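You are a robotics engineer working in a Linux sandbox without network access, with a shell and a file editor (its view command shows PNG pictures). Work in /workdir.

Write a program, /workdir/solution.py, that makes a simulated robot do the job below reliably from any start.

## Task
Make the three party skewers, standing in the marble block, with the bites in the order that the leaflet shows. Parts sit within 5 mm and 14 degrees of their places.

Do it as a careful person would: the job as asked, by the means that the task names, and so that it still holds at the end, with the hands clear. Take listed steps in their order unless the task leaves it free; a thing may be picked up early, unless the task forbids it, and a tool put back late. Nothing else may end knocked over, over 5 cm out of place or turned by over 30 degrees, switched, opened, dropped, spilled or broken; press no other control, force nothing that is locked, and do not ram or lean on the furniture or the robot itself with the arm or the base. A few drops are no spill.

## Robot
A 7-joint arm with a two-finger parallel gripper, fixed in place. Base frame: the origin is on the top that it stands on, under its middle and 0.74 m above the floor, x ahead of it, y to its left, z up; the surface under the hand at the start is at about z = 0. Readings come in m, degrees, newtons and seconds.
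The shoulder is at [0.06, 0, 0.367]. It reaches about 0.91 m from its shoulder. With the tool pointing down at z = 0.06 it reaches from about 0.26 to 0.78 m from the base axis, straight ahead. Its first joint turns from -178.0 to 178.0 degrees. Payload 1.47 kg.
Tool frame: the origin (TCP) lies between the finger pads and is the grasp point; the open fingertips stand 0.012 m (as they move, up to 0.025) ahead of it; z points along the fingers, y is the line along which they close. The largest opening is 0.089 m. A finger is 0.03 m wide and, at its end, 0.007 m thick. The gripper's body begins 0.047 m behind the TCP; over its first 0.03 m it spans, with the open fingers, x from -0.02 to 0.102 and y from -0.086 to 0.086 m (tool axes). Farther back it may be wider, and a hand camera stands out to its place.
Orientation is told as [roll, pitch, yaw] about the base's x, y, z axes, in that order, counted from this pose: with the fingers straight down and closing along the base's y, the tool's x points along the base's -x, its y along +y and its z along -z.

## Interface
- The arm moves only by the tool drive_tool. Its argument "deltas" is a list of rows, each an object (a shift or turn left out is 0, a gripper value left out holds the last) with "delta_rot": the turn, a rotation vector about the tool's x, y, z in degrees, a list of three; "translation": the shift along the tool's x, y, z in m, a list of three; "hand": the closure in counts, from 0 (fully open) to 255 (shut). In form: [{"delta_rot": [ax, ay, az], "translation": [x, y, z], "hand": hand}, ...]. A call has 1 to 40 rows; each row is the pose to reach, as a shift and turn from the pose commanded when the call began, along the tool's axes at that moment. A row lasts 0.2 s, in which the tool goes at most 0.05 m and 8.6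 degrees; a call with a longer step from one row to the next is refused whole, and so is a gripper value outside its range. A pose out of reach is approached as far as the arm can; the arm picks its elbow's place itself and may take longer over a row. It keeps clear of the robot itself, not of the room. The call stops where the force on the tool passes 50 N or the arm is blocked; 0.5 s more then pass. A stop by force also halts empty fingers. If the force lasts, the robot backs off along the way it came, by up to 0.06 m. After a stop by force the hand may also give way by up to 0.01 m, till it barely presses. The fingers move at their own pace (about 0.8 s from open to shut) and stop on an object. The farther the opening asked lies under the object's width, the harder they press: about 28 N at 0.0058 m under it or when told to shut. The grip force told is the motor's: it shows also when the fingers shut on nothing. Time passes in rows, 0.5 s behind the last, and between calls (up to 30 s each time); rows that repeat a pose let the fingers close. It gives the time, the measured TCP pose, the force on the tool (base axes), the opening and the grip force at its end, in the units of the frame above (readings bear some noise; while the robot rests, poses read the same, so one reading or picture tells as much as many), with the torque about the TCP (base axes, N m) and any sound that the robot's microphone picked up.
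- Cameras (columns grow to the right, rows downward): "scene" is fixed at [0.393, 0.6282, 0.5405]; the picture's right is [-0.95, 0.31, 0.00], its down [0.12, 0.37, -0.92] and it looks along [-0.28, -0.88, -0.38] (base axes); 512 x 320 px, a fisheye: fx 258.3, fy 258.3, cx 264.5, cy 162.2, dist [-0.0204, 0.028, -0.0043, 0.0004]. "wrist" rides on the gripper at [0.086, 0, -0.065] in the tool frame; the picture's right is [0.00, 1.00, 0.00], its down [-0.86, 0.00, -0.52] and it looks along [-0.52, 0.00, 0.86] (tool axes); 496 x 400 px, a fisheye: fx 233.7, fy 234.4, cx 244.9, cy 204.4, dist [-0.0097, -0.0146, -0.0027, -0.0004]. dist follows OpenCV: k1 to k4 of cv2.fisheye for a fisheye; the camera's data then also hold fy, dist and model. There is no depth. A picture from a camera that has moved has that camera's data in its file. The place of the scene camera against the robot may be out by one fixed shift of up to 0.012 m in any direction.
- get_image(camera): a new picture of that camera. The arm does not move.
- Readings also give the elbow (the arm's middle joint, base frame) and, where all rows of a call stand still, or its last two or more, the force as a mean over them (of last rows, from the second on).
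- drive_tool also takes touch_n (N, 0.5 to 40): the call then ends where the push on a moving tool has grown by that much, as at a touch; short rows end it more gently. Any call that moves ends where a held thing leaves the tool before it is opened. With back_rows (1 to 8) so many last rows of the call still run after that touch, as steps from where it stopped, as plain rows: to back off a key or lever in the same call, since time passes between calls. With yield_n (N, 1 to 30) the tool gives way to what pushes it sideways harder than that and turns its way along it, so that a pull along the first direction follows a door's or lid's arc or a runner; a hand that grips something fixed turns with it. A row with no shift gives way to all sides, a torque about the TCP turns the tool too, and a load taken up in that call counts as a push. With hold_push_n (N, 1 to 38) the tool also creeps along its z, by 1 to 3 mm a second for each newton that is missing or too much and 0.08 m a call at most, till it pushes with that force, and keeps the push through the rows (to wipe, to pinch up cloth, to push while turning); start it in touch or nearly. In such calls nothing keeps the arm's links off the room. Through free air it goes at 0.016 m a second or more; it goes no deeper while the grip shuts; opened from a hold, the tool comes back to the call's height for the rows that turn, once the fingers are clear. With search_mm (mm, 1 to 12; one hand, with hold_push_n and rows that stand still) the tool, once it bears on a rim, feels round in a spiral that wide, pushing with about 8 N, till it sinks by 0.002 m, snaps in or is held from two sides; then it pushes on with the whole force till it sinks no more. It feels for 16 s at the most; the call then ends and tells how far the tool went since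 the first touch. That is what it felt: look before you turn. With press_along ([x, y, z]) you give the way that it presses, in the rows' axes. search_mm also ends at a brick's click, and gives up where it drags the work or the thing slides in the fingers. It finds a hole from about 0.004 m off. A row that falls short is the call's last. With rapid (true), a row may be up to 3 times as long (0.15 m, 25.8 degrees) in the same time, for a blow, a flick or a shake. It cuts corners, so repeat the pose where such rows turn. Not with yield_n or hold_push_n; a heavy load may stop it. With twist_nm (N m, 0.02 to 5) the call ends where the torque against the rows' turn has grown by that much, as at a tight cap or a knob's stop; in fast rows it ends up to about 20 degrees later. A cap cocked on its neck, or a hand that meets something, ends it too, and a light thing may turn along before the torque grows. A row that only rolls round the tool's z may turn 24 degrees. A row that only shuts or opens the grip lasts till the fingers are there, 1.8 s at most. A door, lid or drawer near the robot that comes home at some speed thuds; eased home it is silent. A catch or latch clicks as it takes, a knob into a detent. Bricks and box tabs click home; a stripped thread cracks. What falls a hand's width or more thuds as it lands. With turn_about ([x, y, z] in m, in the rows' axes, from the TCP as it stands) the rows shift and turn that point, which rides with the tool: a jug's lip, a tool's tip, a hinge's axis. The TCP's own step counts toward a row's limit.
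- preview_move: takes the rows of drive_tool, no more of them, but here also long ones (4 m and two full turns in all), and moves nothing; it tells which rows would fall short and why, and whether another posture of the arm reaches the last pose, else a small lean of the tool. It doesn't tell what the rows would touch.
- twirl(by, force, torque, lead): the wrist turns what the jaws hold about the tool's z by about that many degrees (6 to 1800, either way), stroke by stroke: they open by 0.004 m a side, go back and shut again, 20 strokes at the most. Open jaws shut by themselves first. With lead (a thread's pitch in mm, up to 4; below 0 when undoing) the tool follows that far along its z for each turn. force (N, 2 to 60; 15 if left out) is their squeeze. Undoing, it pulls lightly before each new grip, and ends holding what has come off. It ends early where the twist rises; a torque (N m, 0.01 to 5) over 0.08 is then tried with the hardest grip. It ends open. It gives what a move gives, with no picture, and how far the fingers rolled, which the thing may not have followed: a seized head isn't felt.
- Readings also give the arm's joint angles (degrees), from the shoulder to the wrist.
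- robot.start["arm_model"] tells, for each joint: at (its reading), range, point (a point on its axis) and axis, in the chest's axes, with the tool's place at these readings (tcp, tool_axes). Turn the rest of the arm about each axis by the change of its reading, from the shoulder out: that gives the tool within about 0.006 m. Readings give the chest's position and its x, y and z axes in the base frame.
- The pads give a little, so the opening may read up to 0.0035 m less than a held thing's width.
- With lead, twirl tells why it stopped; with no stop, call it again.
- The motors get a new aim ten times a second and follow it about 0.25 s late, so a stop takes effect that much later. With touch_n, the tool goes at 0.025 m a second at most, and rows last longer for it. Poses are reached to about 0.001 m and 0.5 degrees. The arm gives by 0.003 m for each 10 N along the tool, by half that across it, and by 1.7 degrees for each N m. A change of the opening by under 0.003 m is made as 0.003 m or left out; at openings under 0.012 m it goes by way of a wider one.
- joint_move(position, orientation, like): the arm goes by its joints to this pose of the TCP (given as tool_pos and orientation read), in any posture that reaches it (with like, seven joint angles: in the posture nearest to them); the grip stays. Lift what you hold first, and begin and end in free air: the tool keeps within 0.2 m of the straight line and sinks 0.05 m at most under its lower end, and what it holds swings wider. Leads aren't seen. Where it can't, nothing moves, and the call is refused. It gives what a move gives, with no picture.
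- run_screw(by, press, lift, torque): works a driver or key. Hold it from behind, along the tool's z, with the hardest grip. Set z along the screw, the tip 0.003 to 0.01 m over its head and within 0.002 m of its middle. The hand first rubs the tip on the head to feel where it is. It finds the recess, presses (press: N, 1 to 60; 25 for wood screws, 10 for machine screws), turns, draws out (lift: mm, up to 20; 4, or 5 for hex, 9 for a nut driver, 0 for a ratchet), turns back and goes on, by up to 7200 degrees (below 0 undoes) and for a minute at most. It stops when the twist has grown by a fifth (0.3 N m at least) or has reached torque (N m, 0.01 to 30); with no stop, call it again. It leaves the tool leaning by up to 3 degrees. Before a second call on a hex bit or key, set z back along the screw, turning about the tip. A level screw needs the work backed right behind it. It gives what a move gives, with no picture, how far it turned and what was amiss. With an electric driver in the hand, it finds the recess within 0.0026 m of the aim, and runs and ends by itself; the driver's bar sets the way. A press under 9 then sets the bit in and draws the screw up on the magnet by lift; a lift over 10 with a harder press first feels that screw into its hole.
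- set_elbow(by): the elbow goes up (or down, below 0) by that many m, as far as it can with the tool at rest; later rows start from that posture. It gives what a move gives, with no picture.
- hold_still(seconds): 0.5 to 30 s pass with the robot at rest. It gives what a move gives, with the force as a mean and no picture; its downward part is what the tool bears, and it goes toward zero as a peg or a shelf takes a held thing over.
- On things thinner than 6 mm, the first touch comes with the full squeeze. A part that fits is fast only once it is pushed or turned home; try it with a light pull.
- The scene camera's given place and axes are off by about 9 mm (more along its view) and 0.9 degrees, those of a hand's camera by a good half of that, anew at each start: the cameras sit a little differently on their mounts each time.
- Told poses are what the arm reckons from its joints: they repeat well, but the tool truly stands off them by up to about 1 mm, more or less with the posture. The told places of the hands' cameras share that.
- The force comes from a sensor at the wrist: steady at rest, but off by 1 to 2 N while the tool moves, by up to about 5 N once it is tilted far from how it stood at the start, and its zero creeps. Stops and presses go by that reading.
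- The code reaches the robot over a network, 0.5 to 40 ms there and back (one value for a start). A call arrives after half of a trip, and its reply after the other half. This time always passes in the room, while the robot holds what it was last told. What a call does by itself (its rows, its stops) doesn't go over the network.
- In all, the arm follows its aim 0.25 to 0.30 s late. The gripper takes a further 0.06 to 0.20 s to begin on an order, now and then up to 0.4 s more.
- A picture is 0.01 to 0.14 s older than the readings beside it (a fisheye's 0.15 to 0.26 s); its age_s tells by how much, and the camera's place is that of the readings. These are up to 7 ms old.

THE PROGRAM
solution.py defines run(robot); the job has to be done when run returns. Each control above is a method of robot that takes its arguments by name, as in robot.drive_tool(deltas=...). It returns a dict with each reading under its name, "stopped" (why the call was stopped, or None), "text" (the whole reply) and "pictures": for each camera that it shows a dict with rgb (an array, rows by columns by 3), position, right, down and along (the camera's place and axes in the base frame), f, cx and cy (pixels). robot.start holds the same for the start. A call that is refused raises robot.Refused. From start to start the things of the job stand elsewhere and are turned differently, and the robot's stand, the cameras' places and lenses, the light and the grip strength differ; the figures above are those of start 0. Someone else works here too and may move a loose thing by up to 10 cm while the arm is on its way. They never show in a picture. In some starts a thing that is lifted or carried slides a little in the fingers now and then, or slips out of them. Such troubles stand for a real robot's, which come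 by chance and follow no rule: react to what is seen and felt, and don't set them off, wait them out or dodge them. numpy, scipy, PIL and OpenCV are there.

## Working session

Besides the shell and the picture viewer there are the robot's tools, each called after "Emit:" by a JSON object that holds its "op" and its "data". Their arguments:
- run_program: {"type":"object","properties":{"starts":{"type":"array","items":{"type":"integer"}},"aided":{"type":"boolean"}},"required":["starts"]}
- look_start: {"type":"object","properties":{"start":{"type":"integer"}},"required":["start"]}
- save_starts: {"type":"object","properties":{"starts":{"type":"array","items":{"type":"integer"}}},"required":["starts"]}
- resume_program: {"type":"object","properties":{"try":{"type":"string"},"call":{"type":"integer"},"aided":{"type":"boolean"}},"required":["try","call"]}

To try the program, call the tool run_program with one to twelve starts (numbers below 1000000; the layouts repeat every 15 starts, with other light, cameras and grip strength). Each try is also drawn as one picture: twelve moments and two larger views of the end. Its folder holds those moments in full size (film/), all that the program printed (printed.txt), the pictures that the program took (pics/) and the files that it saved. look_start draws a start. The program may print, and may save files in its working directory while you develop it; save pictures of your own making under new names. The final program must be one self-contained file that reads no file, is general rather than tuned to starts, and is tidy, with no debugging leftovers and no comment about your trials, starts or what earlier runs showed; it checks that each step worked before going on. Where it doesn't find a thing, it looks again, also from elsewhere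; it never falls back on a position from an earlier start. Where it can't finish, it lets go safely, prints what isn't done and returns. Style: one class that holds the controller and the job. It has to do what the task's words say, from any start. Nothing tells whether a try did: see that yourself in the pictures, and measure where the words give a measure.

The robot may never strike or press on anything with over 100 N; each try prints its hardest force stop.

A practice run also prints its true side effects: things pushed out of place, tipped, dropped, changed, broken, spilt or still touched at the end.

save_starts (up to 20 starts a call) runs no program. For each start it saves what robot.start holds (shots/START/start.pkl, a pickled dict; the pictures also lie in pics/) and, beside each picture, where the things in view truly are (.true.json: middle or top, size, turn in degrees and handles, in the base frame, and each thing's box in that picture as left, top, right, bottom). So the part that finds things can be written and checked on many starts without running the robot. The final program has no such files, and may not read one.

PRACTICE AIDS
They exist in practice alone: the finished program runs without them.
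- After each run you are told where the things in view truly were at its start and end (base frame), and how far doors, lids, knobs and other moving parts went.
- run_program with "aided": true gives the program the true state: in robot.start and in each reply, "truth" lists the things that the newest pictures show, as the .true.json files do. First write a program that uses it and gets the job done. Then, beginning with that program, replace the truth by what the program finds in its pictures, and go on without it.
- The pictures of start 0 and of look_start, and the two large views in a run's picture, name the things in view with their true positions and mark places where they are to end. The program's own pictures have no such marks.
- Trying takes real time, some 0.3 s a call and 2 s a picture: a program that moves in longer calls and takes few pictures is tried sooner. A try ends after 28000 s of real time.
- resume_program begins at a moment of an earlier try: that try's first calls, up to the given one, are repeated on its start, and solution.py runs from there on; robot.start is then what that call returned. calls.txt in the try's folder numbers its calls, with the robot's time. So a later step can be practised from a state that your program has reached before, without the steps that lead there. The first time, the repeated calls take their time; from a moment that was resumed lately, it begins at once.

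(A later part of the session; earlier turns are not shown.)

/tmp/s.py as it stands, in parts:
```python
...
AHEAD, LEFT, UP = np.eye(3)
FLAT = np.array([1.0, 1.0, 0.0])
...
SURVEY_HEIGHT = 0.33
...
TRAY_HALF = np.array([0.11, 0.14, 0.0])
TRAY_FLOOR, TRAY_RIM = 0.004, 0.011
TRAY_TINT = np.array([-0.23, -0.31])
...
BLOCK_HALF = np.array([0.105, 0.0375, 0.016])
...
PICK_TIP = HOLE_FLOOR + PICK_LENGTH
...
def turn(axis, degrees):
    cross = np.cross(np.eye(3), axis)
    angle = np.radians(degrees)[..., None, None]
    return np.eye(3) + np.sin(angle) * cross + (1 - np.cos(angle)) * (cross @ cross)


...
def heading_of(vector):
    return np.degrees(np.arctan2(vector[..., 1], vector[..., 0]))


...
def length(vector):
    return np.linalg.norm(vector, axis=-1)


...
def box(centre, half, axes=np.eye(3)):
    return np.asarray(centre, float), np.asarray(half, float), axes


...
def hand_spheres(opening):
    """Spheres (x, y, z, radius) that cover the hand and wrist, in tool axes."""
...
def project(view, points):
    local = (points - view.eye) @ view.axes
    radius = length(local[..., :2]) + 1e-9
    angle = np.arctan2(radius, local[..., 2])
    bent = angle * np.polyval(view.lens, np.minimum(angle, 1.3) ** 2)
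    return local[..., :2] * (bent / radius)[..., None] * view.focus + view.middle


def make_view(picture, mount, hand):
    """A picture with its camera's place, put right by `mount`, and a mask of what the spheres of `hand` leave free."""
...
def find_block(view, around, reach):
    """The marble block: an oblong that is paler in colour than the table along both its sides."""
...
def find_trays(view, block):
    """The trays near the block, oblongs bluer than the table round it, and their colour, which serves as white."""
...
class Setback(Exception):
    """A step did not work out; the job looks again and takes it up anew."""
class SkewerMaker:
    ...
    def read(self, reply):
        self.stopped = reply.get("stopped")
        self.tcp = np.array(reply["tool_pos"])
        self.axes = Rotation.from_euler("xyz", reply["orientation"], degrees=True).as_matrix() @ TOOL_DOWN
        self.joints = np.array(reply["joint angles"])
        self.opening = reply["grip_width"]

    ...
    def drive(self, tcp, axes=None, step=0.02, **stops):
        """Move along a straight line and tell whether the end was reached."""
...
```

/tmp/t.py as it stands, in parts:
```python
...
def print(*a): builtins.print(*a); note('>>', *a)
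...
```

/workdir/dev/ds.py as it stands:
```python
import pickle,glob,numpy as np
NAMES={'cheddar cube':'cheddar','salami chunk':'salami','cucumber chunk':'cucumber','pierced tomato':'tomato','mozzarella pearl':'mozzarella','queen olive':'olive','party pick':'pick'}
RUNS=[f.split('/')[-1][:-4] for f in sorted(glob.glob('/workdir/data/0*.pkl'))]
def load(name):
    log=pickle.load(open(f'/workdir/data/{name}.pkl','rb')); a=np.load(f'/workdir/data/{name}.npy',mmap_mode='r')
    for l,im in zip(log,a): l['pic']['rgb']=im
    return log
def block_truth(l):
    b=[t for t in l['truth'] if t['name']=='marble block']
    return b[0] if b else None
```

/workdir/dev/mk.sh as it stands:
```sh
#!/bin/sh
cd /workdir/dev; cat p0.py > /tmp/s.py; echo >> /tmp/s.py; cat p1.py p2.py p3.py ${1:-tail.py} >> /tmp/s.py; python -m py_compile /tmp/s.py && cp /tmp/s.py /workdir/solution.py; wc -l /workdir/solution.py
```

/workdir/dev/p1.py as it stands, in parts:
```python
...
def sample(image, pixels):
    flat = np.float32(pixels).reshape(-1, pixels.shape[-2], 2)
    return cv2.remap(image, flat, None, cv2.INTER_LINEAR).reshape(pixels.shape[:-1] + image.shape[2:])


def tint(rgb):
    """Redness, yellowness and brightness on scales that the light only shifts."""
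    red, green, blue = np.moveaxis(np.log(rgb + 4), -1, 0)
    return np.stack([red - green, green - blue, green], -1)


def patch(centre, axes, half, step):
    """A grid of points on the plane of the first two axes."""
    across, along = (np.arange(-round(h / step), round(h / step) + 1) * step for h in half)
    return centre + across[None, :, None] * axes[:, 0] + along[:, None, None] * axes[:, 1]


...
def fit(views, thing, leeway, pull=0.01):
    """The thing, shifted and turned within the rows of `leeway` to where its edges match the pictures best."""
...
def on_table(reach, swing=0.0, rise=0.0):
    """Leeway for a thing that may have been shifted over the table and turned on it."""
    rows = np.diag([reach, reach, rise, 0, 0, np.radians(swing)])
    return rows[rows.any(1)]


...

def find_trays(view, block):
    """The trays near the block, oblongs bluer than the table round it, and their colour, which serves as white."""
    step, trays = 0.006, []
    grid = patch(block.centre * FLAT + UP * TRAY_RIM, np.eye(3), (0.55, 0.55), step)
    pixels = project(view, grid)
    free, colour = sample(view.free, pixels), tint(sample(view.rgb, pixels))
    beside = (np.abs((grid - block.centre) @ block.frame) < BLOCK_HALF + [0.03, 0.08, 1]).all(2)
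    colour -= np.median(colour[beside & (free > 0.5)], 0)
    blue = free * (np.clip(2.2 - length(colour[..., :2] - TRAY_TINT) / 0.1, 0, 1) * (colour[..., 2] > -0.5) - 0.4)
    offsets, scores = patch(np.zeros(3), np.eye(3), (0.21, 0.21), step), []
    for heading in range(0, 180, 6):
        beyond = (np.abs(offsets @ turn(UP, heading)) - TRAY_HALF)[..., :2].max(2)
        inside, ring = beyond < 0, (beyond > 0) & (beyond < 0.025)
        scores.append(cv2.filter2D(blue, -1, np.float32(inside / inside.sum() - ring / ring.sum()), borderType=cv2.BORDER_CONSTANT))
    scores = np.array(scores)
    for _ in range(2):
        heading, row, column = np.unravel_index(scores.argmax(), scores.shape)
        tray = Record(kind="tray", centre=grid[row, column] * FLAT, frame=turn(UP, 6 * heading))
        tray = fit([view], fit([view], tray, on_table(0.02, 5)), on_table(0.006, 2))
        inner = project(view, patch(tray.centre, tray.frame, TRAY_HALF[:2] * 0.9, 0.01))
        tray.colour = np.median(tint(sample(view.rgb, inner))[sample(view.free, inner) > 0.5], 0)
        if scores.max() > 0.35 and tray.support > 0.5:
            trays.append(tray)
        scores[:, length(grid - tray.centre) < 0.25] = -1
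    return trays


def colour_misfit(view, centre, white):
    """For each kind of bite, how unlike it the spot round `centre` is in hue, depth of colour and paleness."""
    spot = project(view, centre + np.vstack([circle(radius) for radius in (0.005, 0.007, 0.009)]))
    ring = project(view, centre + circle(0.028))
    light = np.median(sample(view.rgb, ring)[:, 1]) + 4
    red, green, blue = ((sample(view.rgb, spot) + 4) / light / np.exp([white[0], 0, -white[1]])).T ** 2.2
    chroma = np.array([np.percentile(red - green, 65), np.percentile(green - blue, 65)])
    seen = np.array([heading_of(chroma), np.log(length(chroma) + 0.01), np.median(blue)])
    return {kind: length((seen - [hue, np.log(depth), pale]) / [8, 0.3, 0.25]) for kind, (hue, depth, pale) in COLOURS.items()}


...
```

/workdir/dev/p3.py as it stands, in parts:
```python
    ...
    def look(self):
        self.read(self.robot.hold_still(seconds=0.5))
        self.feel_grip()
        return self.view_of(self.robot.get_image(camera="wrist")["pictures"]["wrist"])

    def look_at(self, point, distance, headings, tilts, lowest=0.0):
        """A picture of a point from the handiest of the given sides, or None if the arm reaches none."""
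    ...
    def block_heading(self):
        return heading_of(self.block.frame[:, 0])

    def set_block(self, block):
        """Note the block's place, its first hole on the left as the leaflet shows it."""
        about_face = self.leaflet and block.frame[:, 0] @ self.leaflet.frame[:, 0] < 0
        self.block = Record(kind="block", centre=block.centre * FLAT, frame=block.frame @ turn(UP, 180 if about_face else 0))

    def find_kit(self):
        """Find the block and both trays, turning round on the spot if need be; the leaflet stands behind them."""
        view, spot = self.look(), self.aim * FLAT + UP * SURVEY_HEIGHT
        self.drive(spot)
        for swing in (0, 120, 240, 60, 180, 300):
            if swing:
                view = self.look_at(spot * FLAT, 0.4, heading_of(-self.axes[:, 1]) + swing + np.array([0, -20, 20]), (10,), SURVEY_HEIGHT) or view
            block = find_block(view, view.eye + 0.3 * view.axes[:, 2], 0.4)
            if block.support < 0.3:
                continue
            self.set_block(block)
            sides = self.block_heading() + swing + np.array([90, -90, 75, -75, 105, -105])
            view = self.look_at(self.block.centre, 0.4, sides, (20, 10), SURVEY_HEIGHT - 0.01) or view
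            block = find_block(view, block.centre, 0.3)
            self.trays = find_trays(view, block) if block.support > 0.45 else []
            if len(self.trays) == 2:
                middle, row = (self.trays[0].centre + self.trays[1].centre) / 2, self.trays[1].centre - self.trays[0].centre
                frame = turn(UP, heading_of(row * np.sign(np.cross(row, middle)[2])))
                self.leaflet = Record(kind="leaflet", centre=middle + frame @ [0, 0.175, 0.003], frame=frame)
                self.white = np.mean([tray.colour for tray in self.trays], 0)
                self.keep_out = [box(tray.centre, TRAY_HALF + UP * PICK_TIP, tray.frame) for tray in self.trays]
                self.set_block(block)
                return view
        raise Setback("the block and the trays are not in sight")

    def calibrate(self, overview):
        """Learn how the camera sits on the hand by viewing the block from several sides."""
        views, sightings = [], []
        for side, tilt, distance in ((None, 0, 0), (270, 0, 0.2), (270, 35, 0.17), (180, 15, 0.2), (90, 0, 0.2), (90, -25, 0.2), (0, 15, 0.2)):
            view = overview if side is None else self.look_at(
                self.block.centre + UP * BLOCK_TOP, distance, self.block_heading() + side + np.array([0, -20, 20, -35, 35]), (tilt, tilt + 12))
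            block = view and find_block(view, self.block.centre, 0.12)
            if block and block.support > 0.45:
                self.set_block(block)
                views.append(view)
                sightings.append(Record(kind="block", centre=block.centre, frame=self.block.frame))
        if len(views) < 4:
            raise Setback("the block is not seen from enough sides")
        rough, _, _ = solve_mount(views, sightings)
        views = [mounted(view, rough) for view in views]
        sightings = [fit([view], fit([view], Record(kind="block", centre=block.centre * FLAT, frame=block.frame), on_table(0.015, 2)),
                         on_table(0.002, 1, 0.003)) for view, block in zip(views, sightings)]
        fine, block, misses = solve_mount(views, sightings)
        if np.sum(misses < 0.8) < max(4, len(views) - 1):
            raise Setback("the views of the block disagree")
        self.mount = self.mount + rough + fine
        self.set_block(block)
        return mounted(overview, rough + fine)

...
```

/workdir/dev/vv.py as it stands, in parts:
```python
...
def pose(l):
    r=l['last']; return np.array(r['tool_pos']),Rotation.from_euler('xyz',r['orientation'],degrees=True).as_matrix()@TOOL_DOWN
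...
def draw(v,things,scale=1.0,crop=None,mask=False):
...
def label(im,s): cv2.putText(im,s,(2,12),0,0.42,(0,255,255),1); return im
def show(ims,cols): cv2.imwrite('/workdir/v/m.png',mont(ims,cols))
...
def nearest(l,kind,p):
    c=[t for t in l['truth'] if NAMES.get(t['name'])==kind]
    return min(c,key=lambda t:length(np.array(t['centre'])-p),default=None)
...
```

```bash
cd /workdir; head -30 runs/019_start21/out.txt | cut -c1-200; cat > dev/lg.py <<'E'
from vv import *
import glob
def load(run):
    L=pickle.load(open(glob.glob('/workdir/runs/%s/log.pkl'%run)[0],'rb'))
    return L
def W(l,mount=None):
    p,R=pose(l); h=hand_spheres(l['last']['grip_width']); h=h[h[:,0]<0.04]; h[:,:3]=p+h[:,:3]@R.T
    pic=dict(l['pic']); pic['position']=np.array(pic['position']); pic['rgb']=cv2.imdecode(pic['rgb'],1)
    v=make_view(pic,l['mount'] if mount is None else mount,h); v.truth=l['truth']; return v
E
cd dev; python - <<'E'
from lg import *
L=load('019_start21')
print([l['tag'] for l in L])
show([label(draw(W(l),[],1.3,mask=False),l['tag']) for l in L[-2:]],2)
print([ (t['name'],t['centre'],t['yaw']) for t in L[-1]['truth']+L[-2]['truth'] if 'tray' in t['name'] or 'pick' in t['name']])
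print(L[-1]['trays'])
E
```

```text
  look 0 find_kit call 2 t 1.0 J [  40.  -20.    4.  146.    2.   53. -138.]
  look 1 find_kit call 6 t 6.7 J [ 30.  -0.   0. 122.  23.  53. -81.]
  look 2 find_kit call 9 t 12.8 J [ 36. -22.   1. 139. -10.  60.  74.]
  look 3 find_kit call 12 t 16.6 J [ 39.  -5.  -2. 130. -16.  38.  39.]
  look 4 find_kit call 15 t 20.0 J [ 39. -19.   0. 138.  -8.  54.  45.]
  look 5 find_kit call 18 t 23.7 J [ 34.  -1.   5. 123. -23.  51.  75.]
  look 6 calibrate call 21 t 27.8 J [ 33.  20.  -0. 125.   0.  35.  95.]
  look 7 calibrate call 24 t 31.5 J [ 50.  50.  -3.  84. -18.  77. 153.]
  look 8 calibrate call 28 t 40.3 J [  27.   23.    2.  120.   20.   44. -124.]
  look 9 calibrate call 31 t 43.7 J [ 36.  21.   1. 124.  -0.  35. -81.]
  look 10 calibrate call 34 t 47.1 J [ 50.  36.  -1. 103. -23.  59. -39.]
  look 11 calibrate call 37 t 50.8 J [ 36.  14.  -2. 141.  -8.  10.  14.]
  mount [ -1.3   2.  -11.1] [-0.6   0.15 -0.25] [0.19 0.51 0.56 0.38 0.25 0.65 0.41]
  mount [-0.  -0.1 -0.1] [ 0.01 -0.01  0.14] [0.12 0.69 0.52 0.34 0.15 0.44 0.36]
  look 12 read_leaflet call 40 t 55.0 J [35. 41.  1. 86. 23. 56. 77.]
  look 13 take_stock call 44 t 59.2 J [ 26.  40.  -2.  84. -12.  39.  34.]
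  look 14 take_stock call 47 t 63.3 J [ 65. -18.   1. 153. -18.  59. 137.]
    fit take_stock tray 1 sup 0.77 shift [1.  2.3 0. ]
    fit take_stock tray 1 sup 0.77 shift [0.  0.1 0. ]
    fit take_stock tray 1 sup 0.50 shift [-18.8   0.1   0. ]
    fit take_stock tray 1 sup 0.50 shift [ 0.1 -0.   0. ]
Traceback (most recent call last):
  File "solution.py", line 1186, in run
    try: m.work()
         ~~~~~~^^
  File "solution.py", line 1161, in work
    self.survey(); self.note_bites=lambda *a:None; self.search=lambda *a:None
    ~~~~~~~~~~~^^
  File "solution.py", line 897, in survey
    self.take_stock()
['find_kit', 'find_kit', 'find_kit', 'find_kit', 'find_kit', 'find_kit', 'calibrate', 'calibrate', 'calibrate', 'calibrate', 'calibrate', 'calibrate', 'read_leaflet', 'take_stock', 'take_stock']
[('party pick', [0.142, 0.394, 0.074], 2.0), ('party pick', [0.201, 0.395, 0.074], 2.0), ('party pick', [0.261, 0.397, 0.074], 2.0), ('party pick', [0.142, 0.394, 0.074], 2.0), ('party pick', [0.201, 0.395, 0.074], 2.0), ('party pick', [0.261, 0.397, 0.074], 2.0)]
[namespace(kind='tray', centre=array([0.7 , 0.28, 0.  ]), frame=array([[ 1.  ,  0.06,  0.  ],
       [-0.06,  1.  ,  0.  ],
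       [ 0.  ,  0.  ,  1.  ]]), support=np.float32(0.58190113), colour=array([-0.01,  0.07,  4.87], dtype=float32)), namespace(kind='tray', centre=array([0.22, 0.23, 0.  ]), frame=array([[ 1.  , -0.01,  0.  ],
       [ 0.01,  1.  ,  0.  ],
       [ 0.  ,  0.  ,  1.  ]]), support=np.float32(0.5632869), colour=array([-0.02,  0.06,  4.87], dtype=float32))]
```

View /workdir/v/m.png

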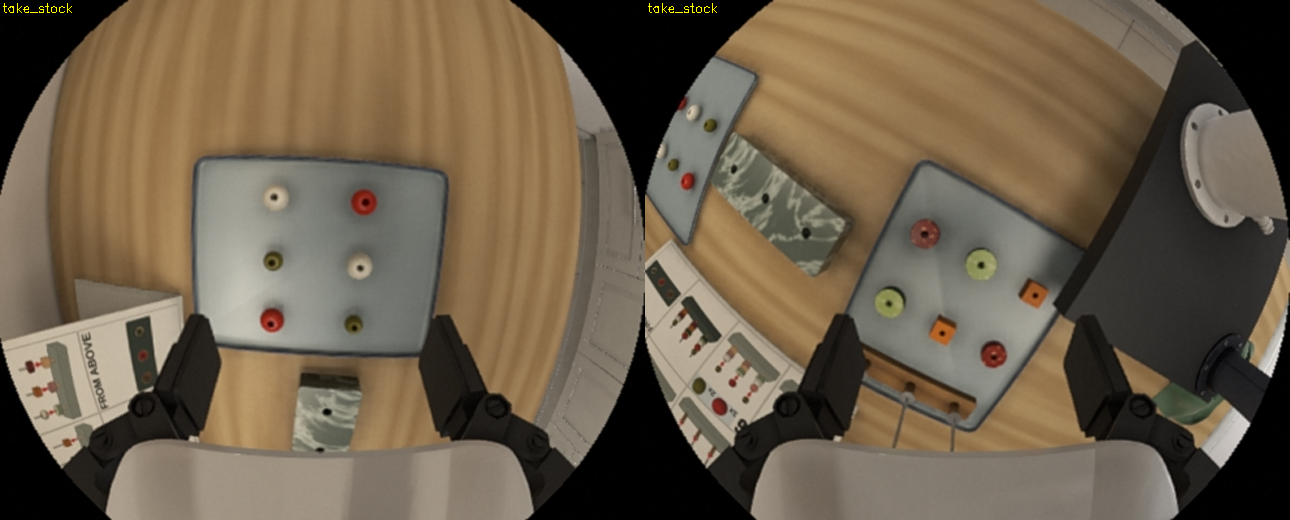

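```bash
cd /workdir/dev; python - <<'E'
from lg import *
L=load('019_start21')
ims=[]
for l in L[:6]:
    v=W(l); b=find_block(v,np.array([0.46,0.29,0]),0.3)
    T=find_trays(v,b); print(b.centre,b.support,[(t.centre,t.support) for t in T])
    ims.append(draw(v,[b]+T,1.0))
show(ims,3)
import inspect
print([ (t['name'],t['centre'],t['yaw']) for t in L[1]['truth'] if 'block' in t['name'] or 'tray' in t['name']])
E
```

```text
[ 0.46  0.28 -0.01] 0.61548245 [(array([0.68, 0.29, 0.  ]), np.float32(0.6512697)), (array([0.2 , 0.29, 0.  ]), np.float32(0.5394767))]
[ 0.46  0.28 -0.01] 0.5869281 [(array([0.7 , 0.29, 0.  ]), np.float32(0.63358814))]
[ 0.46  0.28 -0.01] 0.63696784 [(array([0.7 , 0.28, 0.  ]), np.float32(0.6732518)), (array([0.21, 0.28, 0.  ]), np.float32(0.5555836))]
[ 0.46  0.28 -0.01] 0.6608693 [(array([0.7 , 0.28, 0.  ]), np.float32(0.61700976))]
[ 0.46  0.28 -0.01] 0.66372174 [(array([0.22, 0.3 , 0.  ]), np.float32(0.5363864))]
[ 0.46  0.28 -0.01] 0.65542305 [(array([0.7 , 0.28, 0.  ]), np.float32(0.5817816)), (array([0.22, 0.23, 0.  ]), np.float32(0.5635872))]
[('marble block', [0.456, 0.28, 0.016], -7.0)]
```

View /workdir/v/m.png

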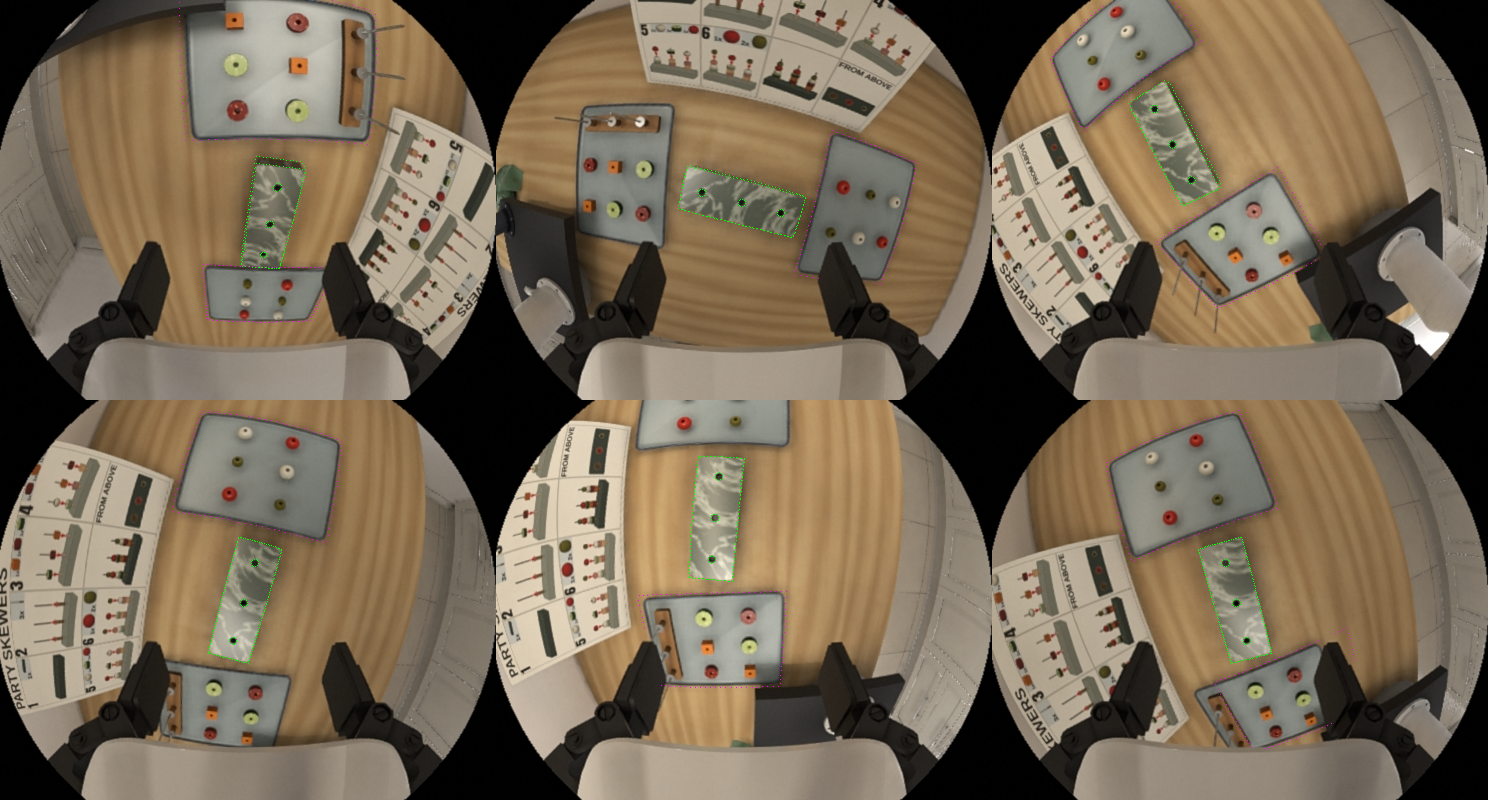

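```bash
cd /workdir/dev; cat > t_drop0.py <<'E'
from lg import *
ims=[]
for run in ('019_start1','019_start7','019_start13'):
    for i,l in enumerate(load(run)):
        if l['tag']=='close' and l['kind']!='pick':
            t=nearest(l,l['kind'],l['at'])
            if t is None: continue
            v=W(l); th=Record(kind=l['kind'],centre=np.array(t['centre']),frame=np.eye(3))
            o=np.int32(project(v,th.centre))-32
            if o.min()<0: continue
            im=cv2.resize(np.uint8(v.rgb[o[1]:o[1]+64,o[0]:o[0]+64,::-1]),(128,128),interpolation=cv2.INTER_CUBIC)
            ims.append(label(im,'%s %d %d'%(run[9:],i,t['tilt'])))
print(len(ims)); show(ims,12)
E
python t_drop0.py; grep -l "left the tool" /workdir/runs/*/* 2>/dev/null | head -20
```

```text
44
/workdir/runs/012_start19/log.pkl
/workdir/runs/012_start19/printed.txt
/workdir/runs/012_start31/log.pkl
/workdir/runs/012_start31/printed.txt
/workdir/runs/012_start33/log.pkl
/workdir/runs/012_start33/printed.txt
/workdir/runs/012_start6/log.pkl
/workdir/runs/012_start6/printed.txt
/workdir/runs/013_start31/printed.txt
/workdir/runs/014_start0/printed.txt
/workdir/runs/014_start12/printed.txt
/workdir/runs/014_start3/printed.txt
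/workdir/runs/014_start5/printed.txt
/workdir/runs/015_start0/printed.txt
/workdir/runs/015_start5/printed.txt
/workdir/runs/016_start0/printed.txt
/workdir/runs/016_start12/printed.txt
/workdir/runs/017_start111/out.txt
/workdir/runs/017_start116/out.txt
/workdir/runs/018_start0/solution.py
```

View /workdir/v/m.png

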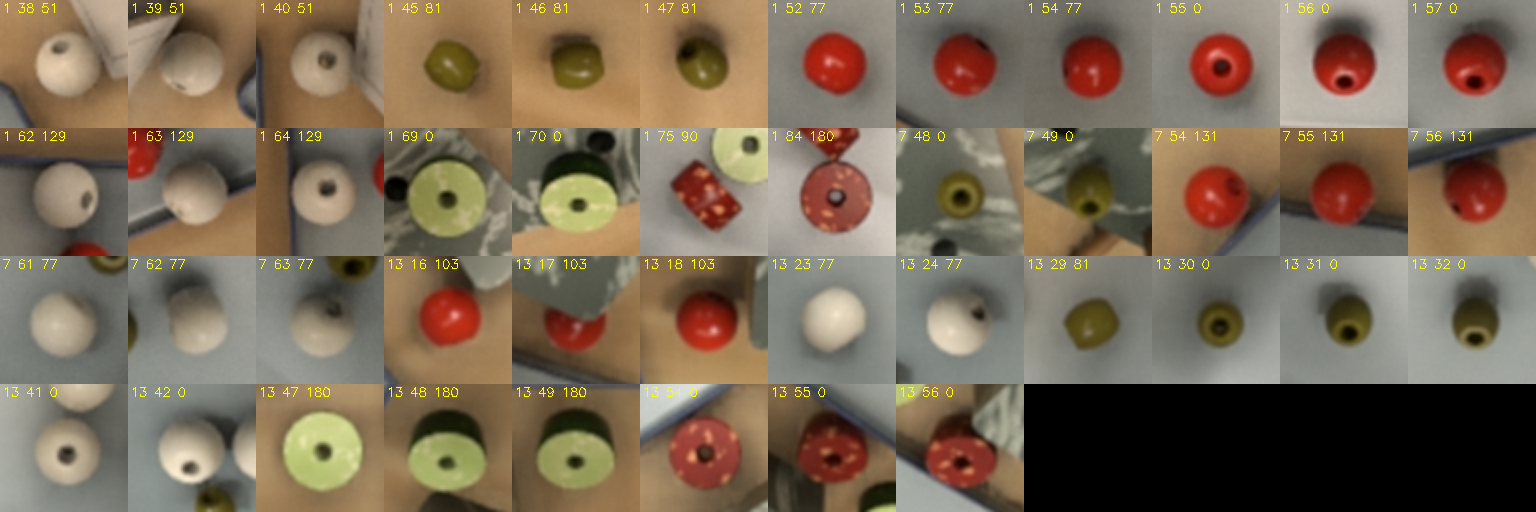

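```bash
cd /workdir/dev; cat > t_drop1.py <<'E'
from lg import *
ims=[]
for run in ('019_start1','019_start7'):
    for i,l in enumerate(load(run)):
        if l.get('kind')=='pick':
            v=W(l); ims.append((l['tag'],label(draw(v,[],1.0)[20:340,40:456],'%s %d %s'%(run[9:],i,l['tag']))))
print(len(ims)); 
sel=[]; 
for k,(t,im) in enumerate(ims):
    if t=='wide': sel+= [im, ims[min(k+1,len(ims)-1)][1]]
show(sel,4)
E
python t_drop1.py; grep -B3 -A3 "left the tool" /workdir/runs/017_start11[16]/out.txt | cut -c1-220 | head -40
```

```text
18
/workdir/runs/017_start111/out.txt-   J [ 75.  29.  -8. 138. -60.  31. 153.] pos err [-0.3 -0.1 -0.1]
/workdir/runs/017_start111/out.txt-   GRIP cucumber 0.0292 (1.1, 0.0308, 4.5) 0.0308 4.5
/workdir/runs/017_start111/out.txt-   grip t 117.3 true-believed world [0.2 0.2 0. ] tool [ 0.1 -0.3  0. ] tilt 0 yaw 1.0 w 0.0308 4.5 z 0.012
/workdir/runs/017_start111/out.txt:   !! 118.9 stopped in row 6: the held thing left the tool; the commanded pose is now the measured one [] [0.2393, 0.3279, 0.0875] [-0.6, 0.2, 0.9] 0.0289 0.0
/workdir/runs/017_start111/out.txt-   lift t 119.8 true-believed world [ 15.   -2.6 -52.7] tool [-14.   -4.6  52.8] tilt 0 yaw -2.0 w 0.0289 0.1 z 0.012
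/workdir/runs/017_start111/out.txt-   over t 123.2 true-believed world [-126.3   34.1 -171.3] tool [-130.1  120.   123.1] tilt 0 yaw -2.0 w 0.0289 0.1 z 0.012
/workdir/runs/017_start111/out.txt-  SETBACK lost
--
/workdir/runs/017_start116/out.txt-   J [ 20.   5.   3. 150.  -1.  25. -71.] pos err [-0.1  0.4 -0.3]
/workdir/runs/017_start116/out.txt-   GRIP pick 0 (1.2, 0.0037, 25.3) 0.0037 25.5
/workdir/runs/017_start116/out.txt-   grip t 51.3 true-believed world [ 0.2 -0.4  0.4] tool [-0.4  0.2 -0.4] tilt 0 yaw -49.0 w 0.0037 25.5 z 0.074
/workdir/runs/017_start116/out.txt:   !! 52.9 stopped in row 5: the held thing left the tool; the commanded pose is now the measured one [] [0.4004, 0.1462, 0.1701] [0.3, -0.2, -0.1] 0.0 22.7
/workdir/runs/017_start116/out.txt-   lift t 53.9 true-believed world [  0.5   0.8 -40. ] tool [ 0.8  0.6 40. ] tilt 0 yaw -48.0 w 0.0 22.3 z 0.074
/workdir/runs/017_start116/out.txt-   over t 56.5 true-believed world [-31.8 174.7 -48. ] tool [  68.7 -163.7   48.3] tilt 0 yaw -48.0 w 0.0 23.0 z 0.074
/workdir/runs/017_start116/out.txt-  SETBACK lost
```

View /workdir/v/m.png

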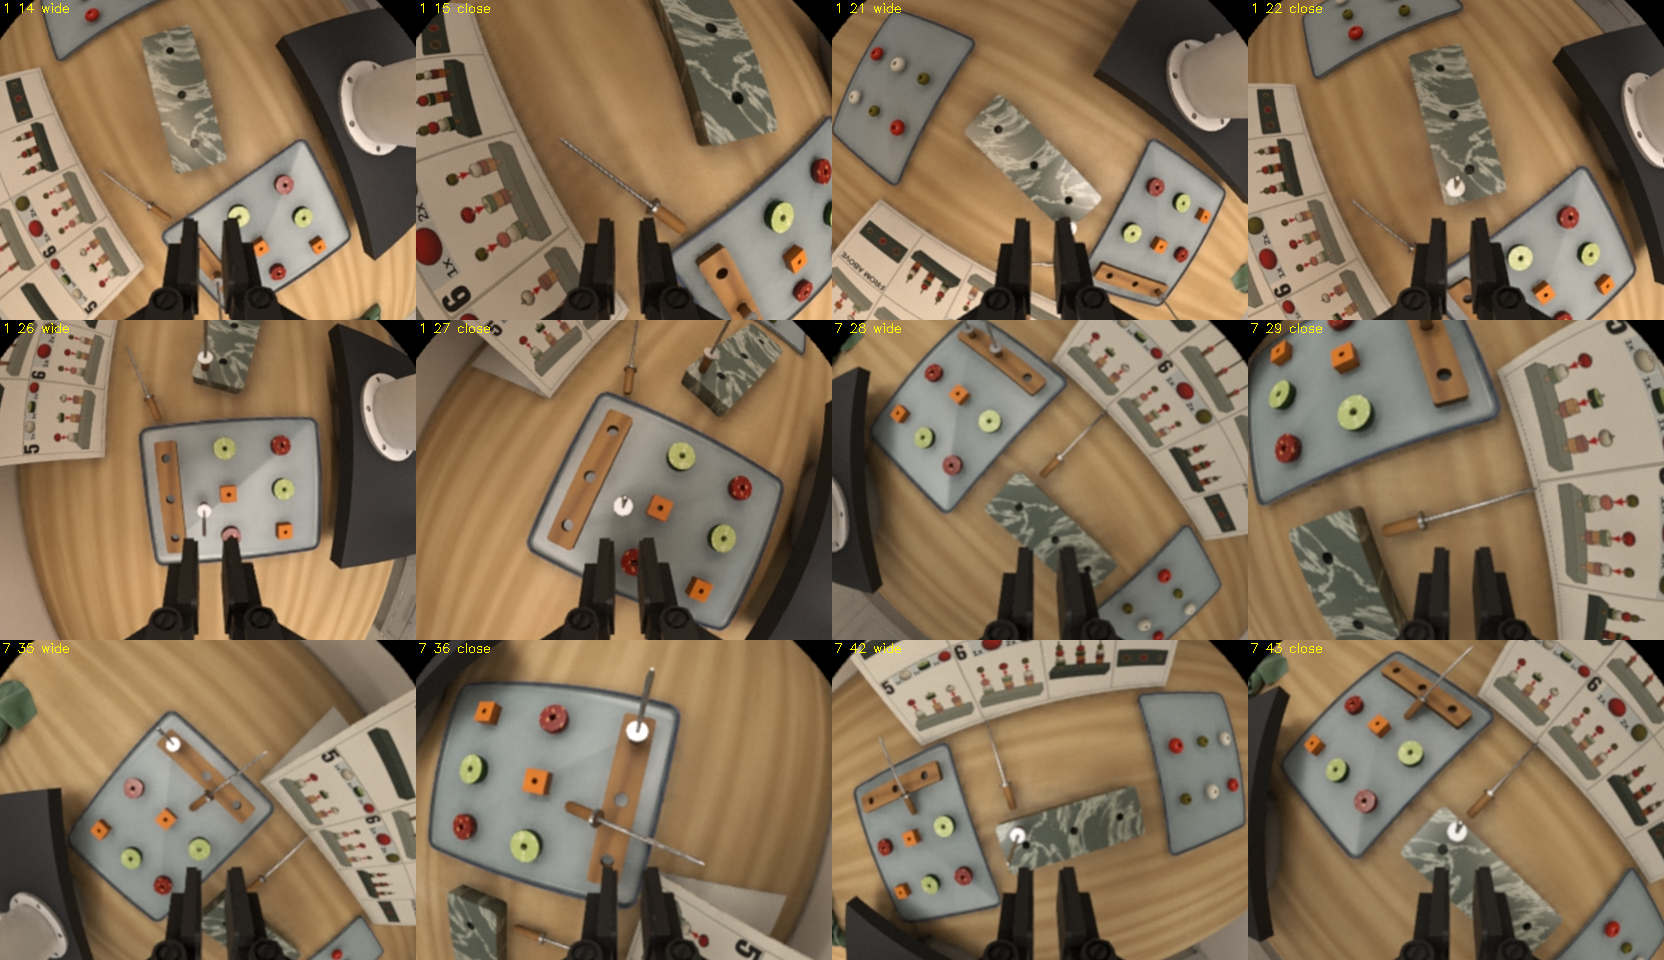

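```bash
cd /workdir/dev; python - <<'E'
import re
s=open('p1.py').read()
old=s[s.index('def find_trays'):s.index('def colour_misfit')]
new='''def find_trays(view, block):
    """The trays near the block, oblongs bluer than the table round it, and their colour, which serves as white."""
    step, trays = 0.006, []
    grid = patch(block.centre + UP * TRAY_RIM, np.eye(3), (0.55, 0.55), step)
    pixels = project(view, grid)
    free, colour = sample(view.free, pixels), tint(sample(view.rgb, pixels))
    beside = (np.abs((grid - block.centre) @ block.frame) < BLOCK_HALF + [0.03, 0.08, 1]).all(2)
    colour -= np.median(colour[beside & (free > 0.5)], 0)
    blue = free * (np.clip(2.2 - length(colour[..., :2] - TRAY_TINT) / 0.1, 0, 1) * (colour[..., 2] > -0.5) - 0.4)
    offsets, scores = patch(np.zeros(3), np.eye(3), (0.21, 0.21), step), []
    for heading in range(0, 180, 6):
        beyond = (np.abs(offsets @ turn(UP, heading)) - TRAY_HALF)[..., :2].max(2)
        inside, ring = beyond < 0, (beyond > 0) & (beyond < 0.025)
        scores.append(cv2.filter2D(blue, -1, np.float32(inside / inside.sum() - ring / ring.sum()), borderType=cv2.BORDER_CONSTANT))
    scores = np.array(scores)
    for _ in range(2):
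        heading, row, column = np.unravel_index(scores.argmax(), scores.shape)
        tray = Record(kind="tray", centre=grid[row, column] - UP * TRAY_RIM, frame=turn(UP, 6 * heading))
        tray = fit([view], fit([view], tray, on_table(0.02, 5)), on_table(0.006, 2, 0.008))
        inner = project(view, patch(tray.centre, tray.frame, TRAY_HALF[:2] * 0.9, 0.01))
        shown = sample(view.free, inner) > 0.5
        if scores.max() > 0.35 and tray.support > 0.45 and shown.mean() > 0.75:
            tray.centre, tray.colour = tray.centre * FLAT, np.median(tint(sample(view.rgb, inner))[shown], 0)
            trays.append(tray)
        scores[:, length(grid - grid[row, column]) < 0.25] = -1
    return trays


'''
s=s.replace(old,new); open('p1.py','w').write(s)
s=open('p3.py').read()
old=s[s.index('    def find_kit'):s.index('    def calibrate')]
new='''    def find_kit(self):
        """Find the block and both trays, turning round on the spot if need be; the leaflet stands behind them."""
        view, spot, trays = self.look(), self.aim * FLAT + UP * SURVEY_HEIGHT, []
        self.drive(spot)
        for swing in (0, 120, 240, 60, 180, 300):
            if swing:
                view = self.look_at(spot * FLAT, 0.4, heading_of(-self.axes[:, 1]) + swing + np.array([0, -20, 20]), (10,), SURVEY_HEIGHT) or view
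            block = find_block(view, view.eye + 0.3 * view.axes[:, 2], 0.4)
            if block.support < 0.3:
                continue
            self.set_block(block)
            sides = self.block_heading() + swing + np.array([90, -90, 75, -75, 105, -105])
            view = self.look_at(self.block.centre, 0.4, sides, (20, 10), SURVEY_HEIGHT - 0.01) or view
            block = find_block(view, block.centre, 0.3)
            if block.support < 0.45:
                continue
            for tray in find_trays(view, block):
                trays = [tray] + [other for other in trays if length(other.centre - tray.centre) > 0.25][:1]
            if len(trays) == 2:
                middle, row = (trays[0].centre + trays[1].centre) / 2, trays[1].centre - trays[0].centre
                frame = turn(UP, heading_of(row * np.sign(np.cross(row, middle)[2])))
                self.leaflet = Record(kind="leaflet", centre=middle + frame @ [0, 0.175, 0.003], frame=frame)
                self.trays, self.white = trays, np.mean([tray.colour for tray in trays], 0)
                self.keep_out = [box(tray.centre, TRAY_HALF + UP * PICK_TIP, tray.frame) for tray in trays]
                self.set_block(block)
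                return view
        raise Setback("the block and the trays are not in sight")

'''
s=s.replace(old,new); open('p3.py','w').write(s)
E
python - <<'E'
from lg import *
for run in ('019_start21','019_start1','019_start7','019_start13','018_start0','018_start4'):
  for l in load(run):
    if l['tag']!='find_kit': continue
    v=W(l); b=find_block(v,v.eye+0.3*v.axes[:,2],0.4)
    T=find_trays(v,b); print(run,b.centre,'%.2f'%b.support,[(t.centre,'%.2f'%t.support) for t in T])
E
./mk.sh tail_dev.py
```

```text
019_start21 [ 0.46  0.28 -0.01] 0.61 [(array([ 0.71,  0.28, -0.  ]), '0.74'), (array([ 0.21,  0.3 , -0.  ]), '0.66')]
019_start21 [ 0.46  0.28 -0.01] 0.59 [(array([ 0.7 ,  0.29, -0.  ]), '0.72'), (array([ 0.21,  0.3 , -0.  ]), '0.75')]
019_start21 [ 0.46  0.28 -0.01] 0.64 [(array([ 0.71,  0.28, -0.  ]), '0.77'), (array([ 0.21,  0.29, -0.  ]), '0.77')]
019_start21 [ 0.46  0.28 -0.01] 0.66 [(array([ 0.71,  0.28, -0.  ]), '0.75'), (array([ 0.21,  0.29, -0.  ]), '0.65')]
019_start21 [ 0.46  0.28 -0.01] 0.66 [(array([ 0.21,  0.29, -0.  ]), '0.73')]
019_start21 [ 0.46  0.28 -0.01] 0.65 [(array([ 0.71,  0.28, -0.  ]), '0.76')]
019_start1 [ 0.27 -0.13 -0.  ] 0.65 [(array([ 0.28, -0.43, -0.  ]), '0.77'), (array([ 0.27,  0.13, -0.  ]), '0.76')]
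019_start1 [ 0.28 -0.13 -0.  ] 0.61 [(array([ 0.28, -0.42,  0.  ]), '0.77'), (array([ 0.27,  0.13, -0.  ]), '0.81')]
019_start7 [ 0.42 -0.05  0.01] 0.56 [(array([ 0.64, -0.21,  0.  ]), '0.72')]
019_start7 [ 0.42 -0.05  0.01] 0.57 [(array([ 0.27,  0.16, -0.  ]), '0.72')]
019_start13 [0.25 0.35 0.  ] 0.63 [(array([ 0.29,  0.08, -0.  ]), '0.65'), (array([ 0.28,  0.61, -0.  ]), '0.73')]
019_start13 [0.25 0.35 0.  ] 0.58 [(array([ 0.27,  0.61, -0.  ]), '0.78')]
018_start0 [0.28 0.36 0.  ] 0.62 [(array([ 0.29,  0.08, -0.  ]), '0.79'), (array([ 0.28,  0.62, -0.  ]), '0.79')]
018_start0 [0.28 0.36 0.01] 0.61 [(array([0.29, 0.08, 0.  ]), '0.78'), (array([ 0.28,  0.62, -0.  ]), '0.79')]
018_start4 [ 0.45 -0.05  0.01] 0.67 [(array([ 0.64, -0.23,  0.  ]), '0.78'), (array([0.27, 0.14, 0.  ]), '0.72')]
018_start4 [ 0.45 -0.05  0.01] 0.56 [(array([ 0.64, -0.24,  0.  ]), '0.79'), (array([0.27, 0.14, 0.  ]), '0.73')]
1161 /workdir/solution.py
```

```bash
cd /workdir/dev; sed -i 's/shown.mean() > 0.75/shown.mean() > 0.65/' p1.py; python - <<'E'
from lg import *
for run in ('019_start21','019_start7','019_start13'):
  for l in load(run):
    if l['tag']!='find_kit': continue
    v=W(l); b=find_block(v,v.eye+0.3*v.axes[:,2],0.4)
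    T=find_trays(v,b); print(run,b.centre,'%.2f'%b.support,[(t.centre,'%.2f'%t.support) for t in T])
E
./mk.sh tail_dev.py
cat > rep.py <<'E'
import sys,glob,re
for d in sorted(glob.glob('/workdir/runs/%s*'%sys.argv[1])):
    try: T=open(d+'/out.txt').read().split('\n')
    except FileNotFoundError: continue
    print('==',d.split('/')[-1],T[-2][:60]); step=''
    for l in T:
        if l.startswith('STEP'): step=l
        if l.startswith('>> Setback') or l.startswith('>> Not') or 'not done' in l or 'REFUSED' in l or 'left the' in l or 'thud' in l or 'Error' in l or ('!!' in l and 'touch' not in l) or l.startswith('DROP'):
            print('  ',step,'|',l.strip()[:210])
E
```

```text
019_start21 [ 0.46  0.28 -0.01] 0.61 [(array([ 0.71,  0.28, -0.  ]), '0.74'), (array([ 0.21,  0.3 , -0.  ]), '0.66')]
019_start21 [ 0.46  0.28 -0.01] 0.59 [(array([ 0.7 ,  0.29, -0.  ]), '0.72'), (array([ 0.21,  0.3 , -0.  ]), '0.75')]
019_start21 [ 0.46  0.28 -0.01] 0.64 [(array([ 0.71,  0.28, -0.  ]), '0.77'), (array([ 0.21,  0.29, -0.  ]), '0.77')]
019_start21 [ 0.46  0.28 -0.01] 0.66 [(array([ 0.71,  0.28, -0.  ]), '0.75'), (array([ 0.21,  0.29, -0.  ]), '0.65')]
019_start21 [ 0.46  0.28 -0.01] 0.66 [(array([ 0.21,  0.29, -0.  ]), '0.73')]
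019_start21 [ 0.46  0.28 -0.01] 0.65 [(array([ 0.71,  0.28, -0.  ]), '0.76'), (array([ 0.22,  0.23, -0.  ]), '0.63')]
019_start7 [ 0.42 -0.05  0.01] 0.56 [(array([ 0.64, -0.21,  0.  ]), '0.72')]
019_start7 [ 0.42 -0.05  0.01] 0.57 [(array([ 0.27,  0.16, -0.  ]), '0.72'), (array([ 0.65, -0.21,  0.  ]), '0.70')]
019_start13 [0.25 0.35 0.  ] 0.63 [(array([ 0.29,  0.08, -0.  ]), '0.65'), (array([ 0.28,  0.61, -0.  ]), '0.73')]
019_start13 [0.25 0.35 0.  ] 0.58 [(array([ 0.29,  0.08, -0.  ]), '0.75'), (array([ 0.27,  0.61, -0.  ]), '0.78')]
1161 /workdir/solution.py
```

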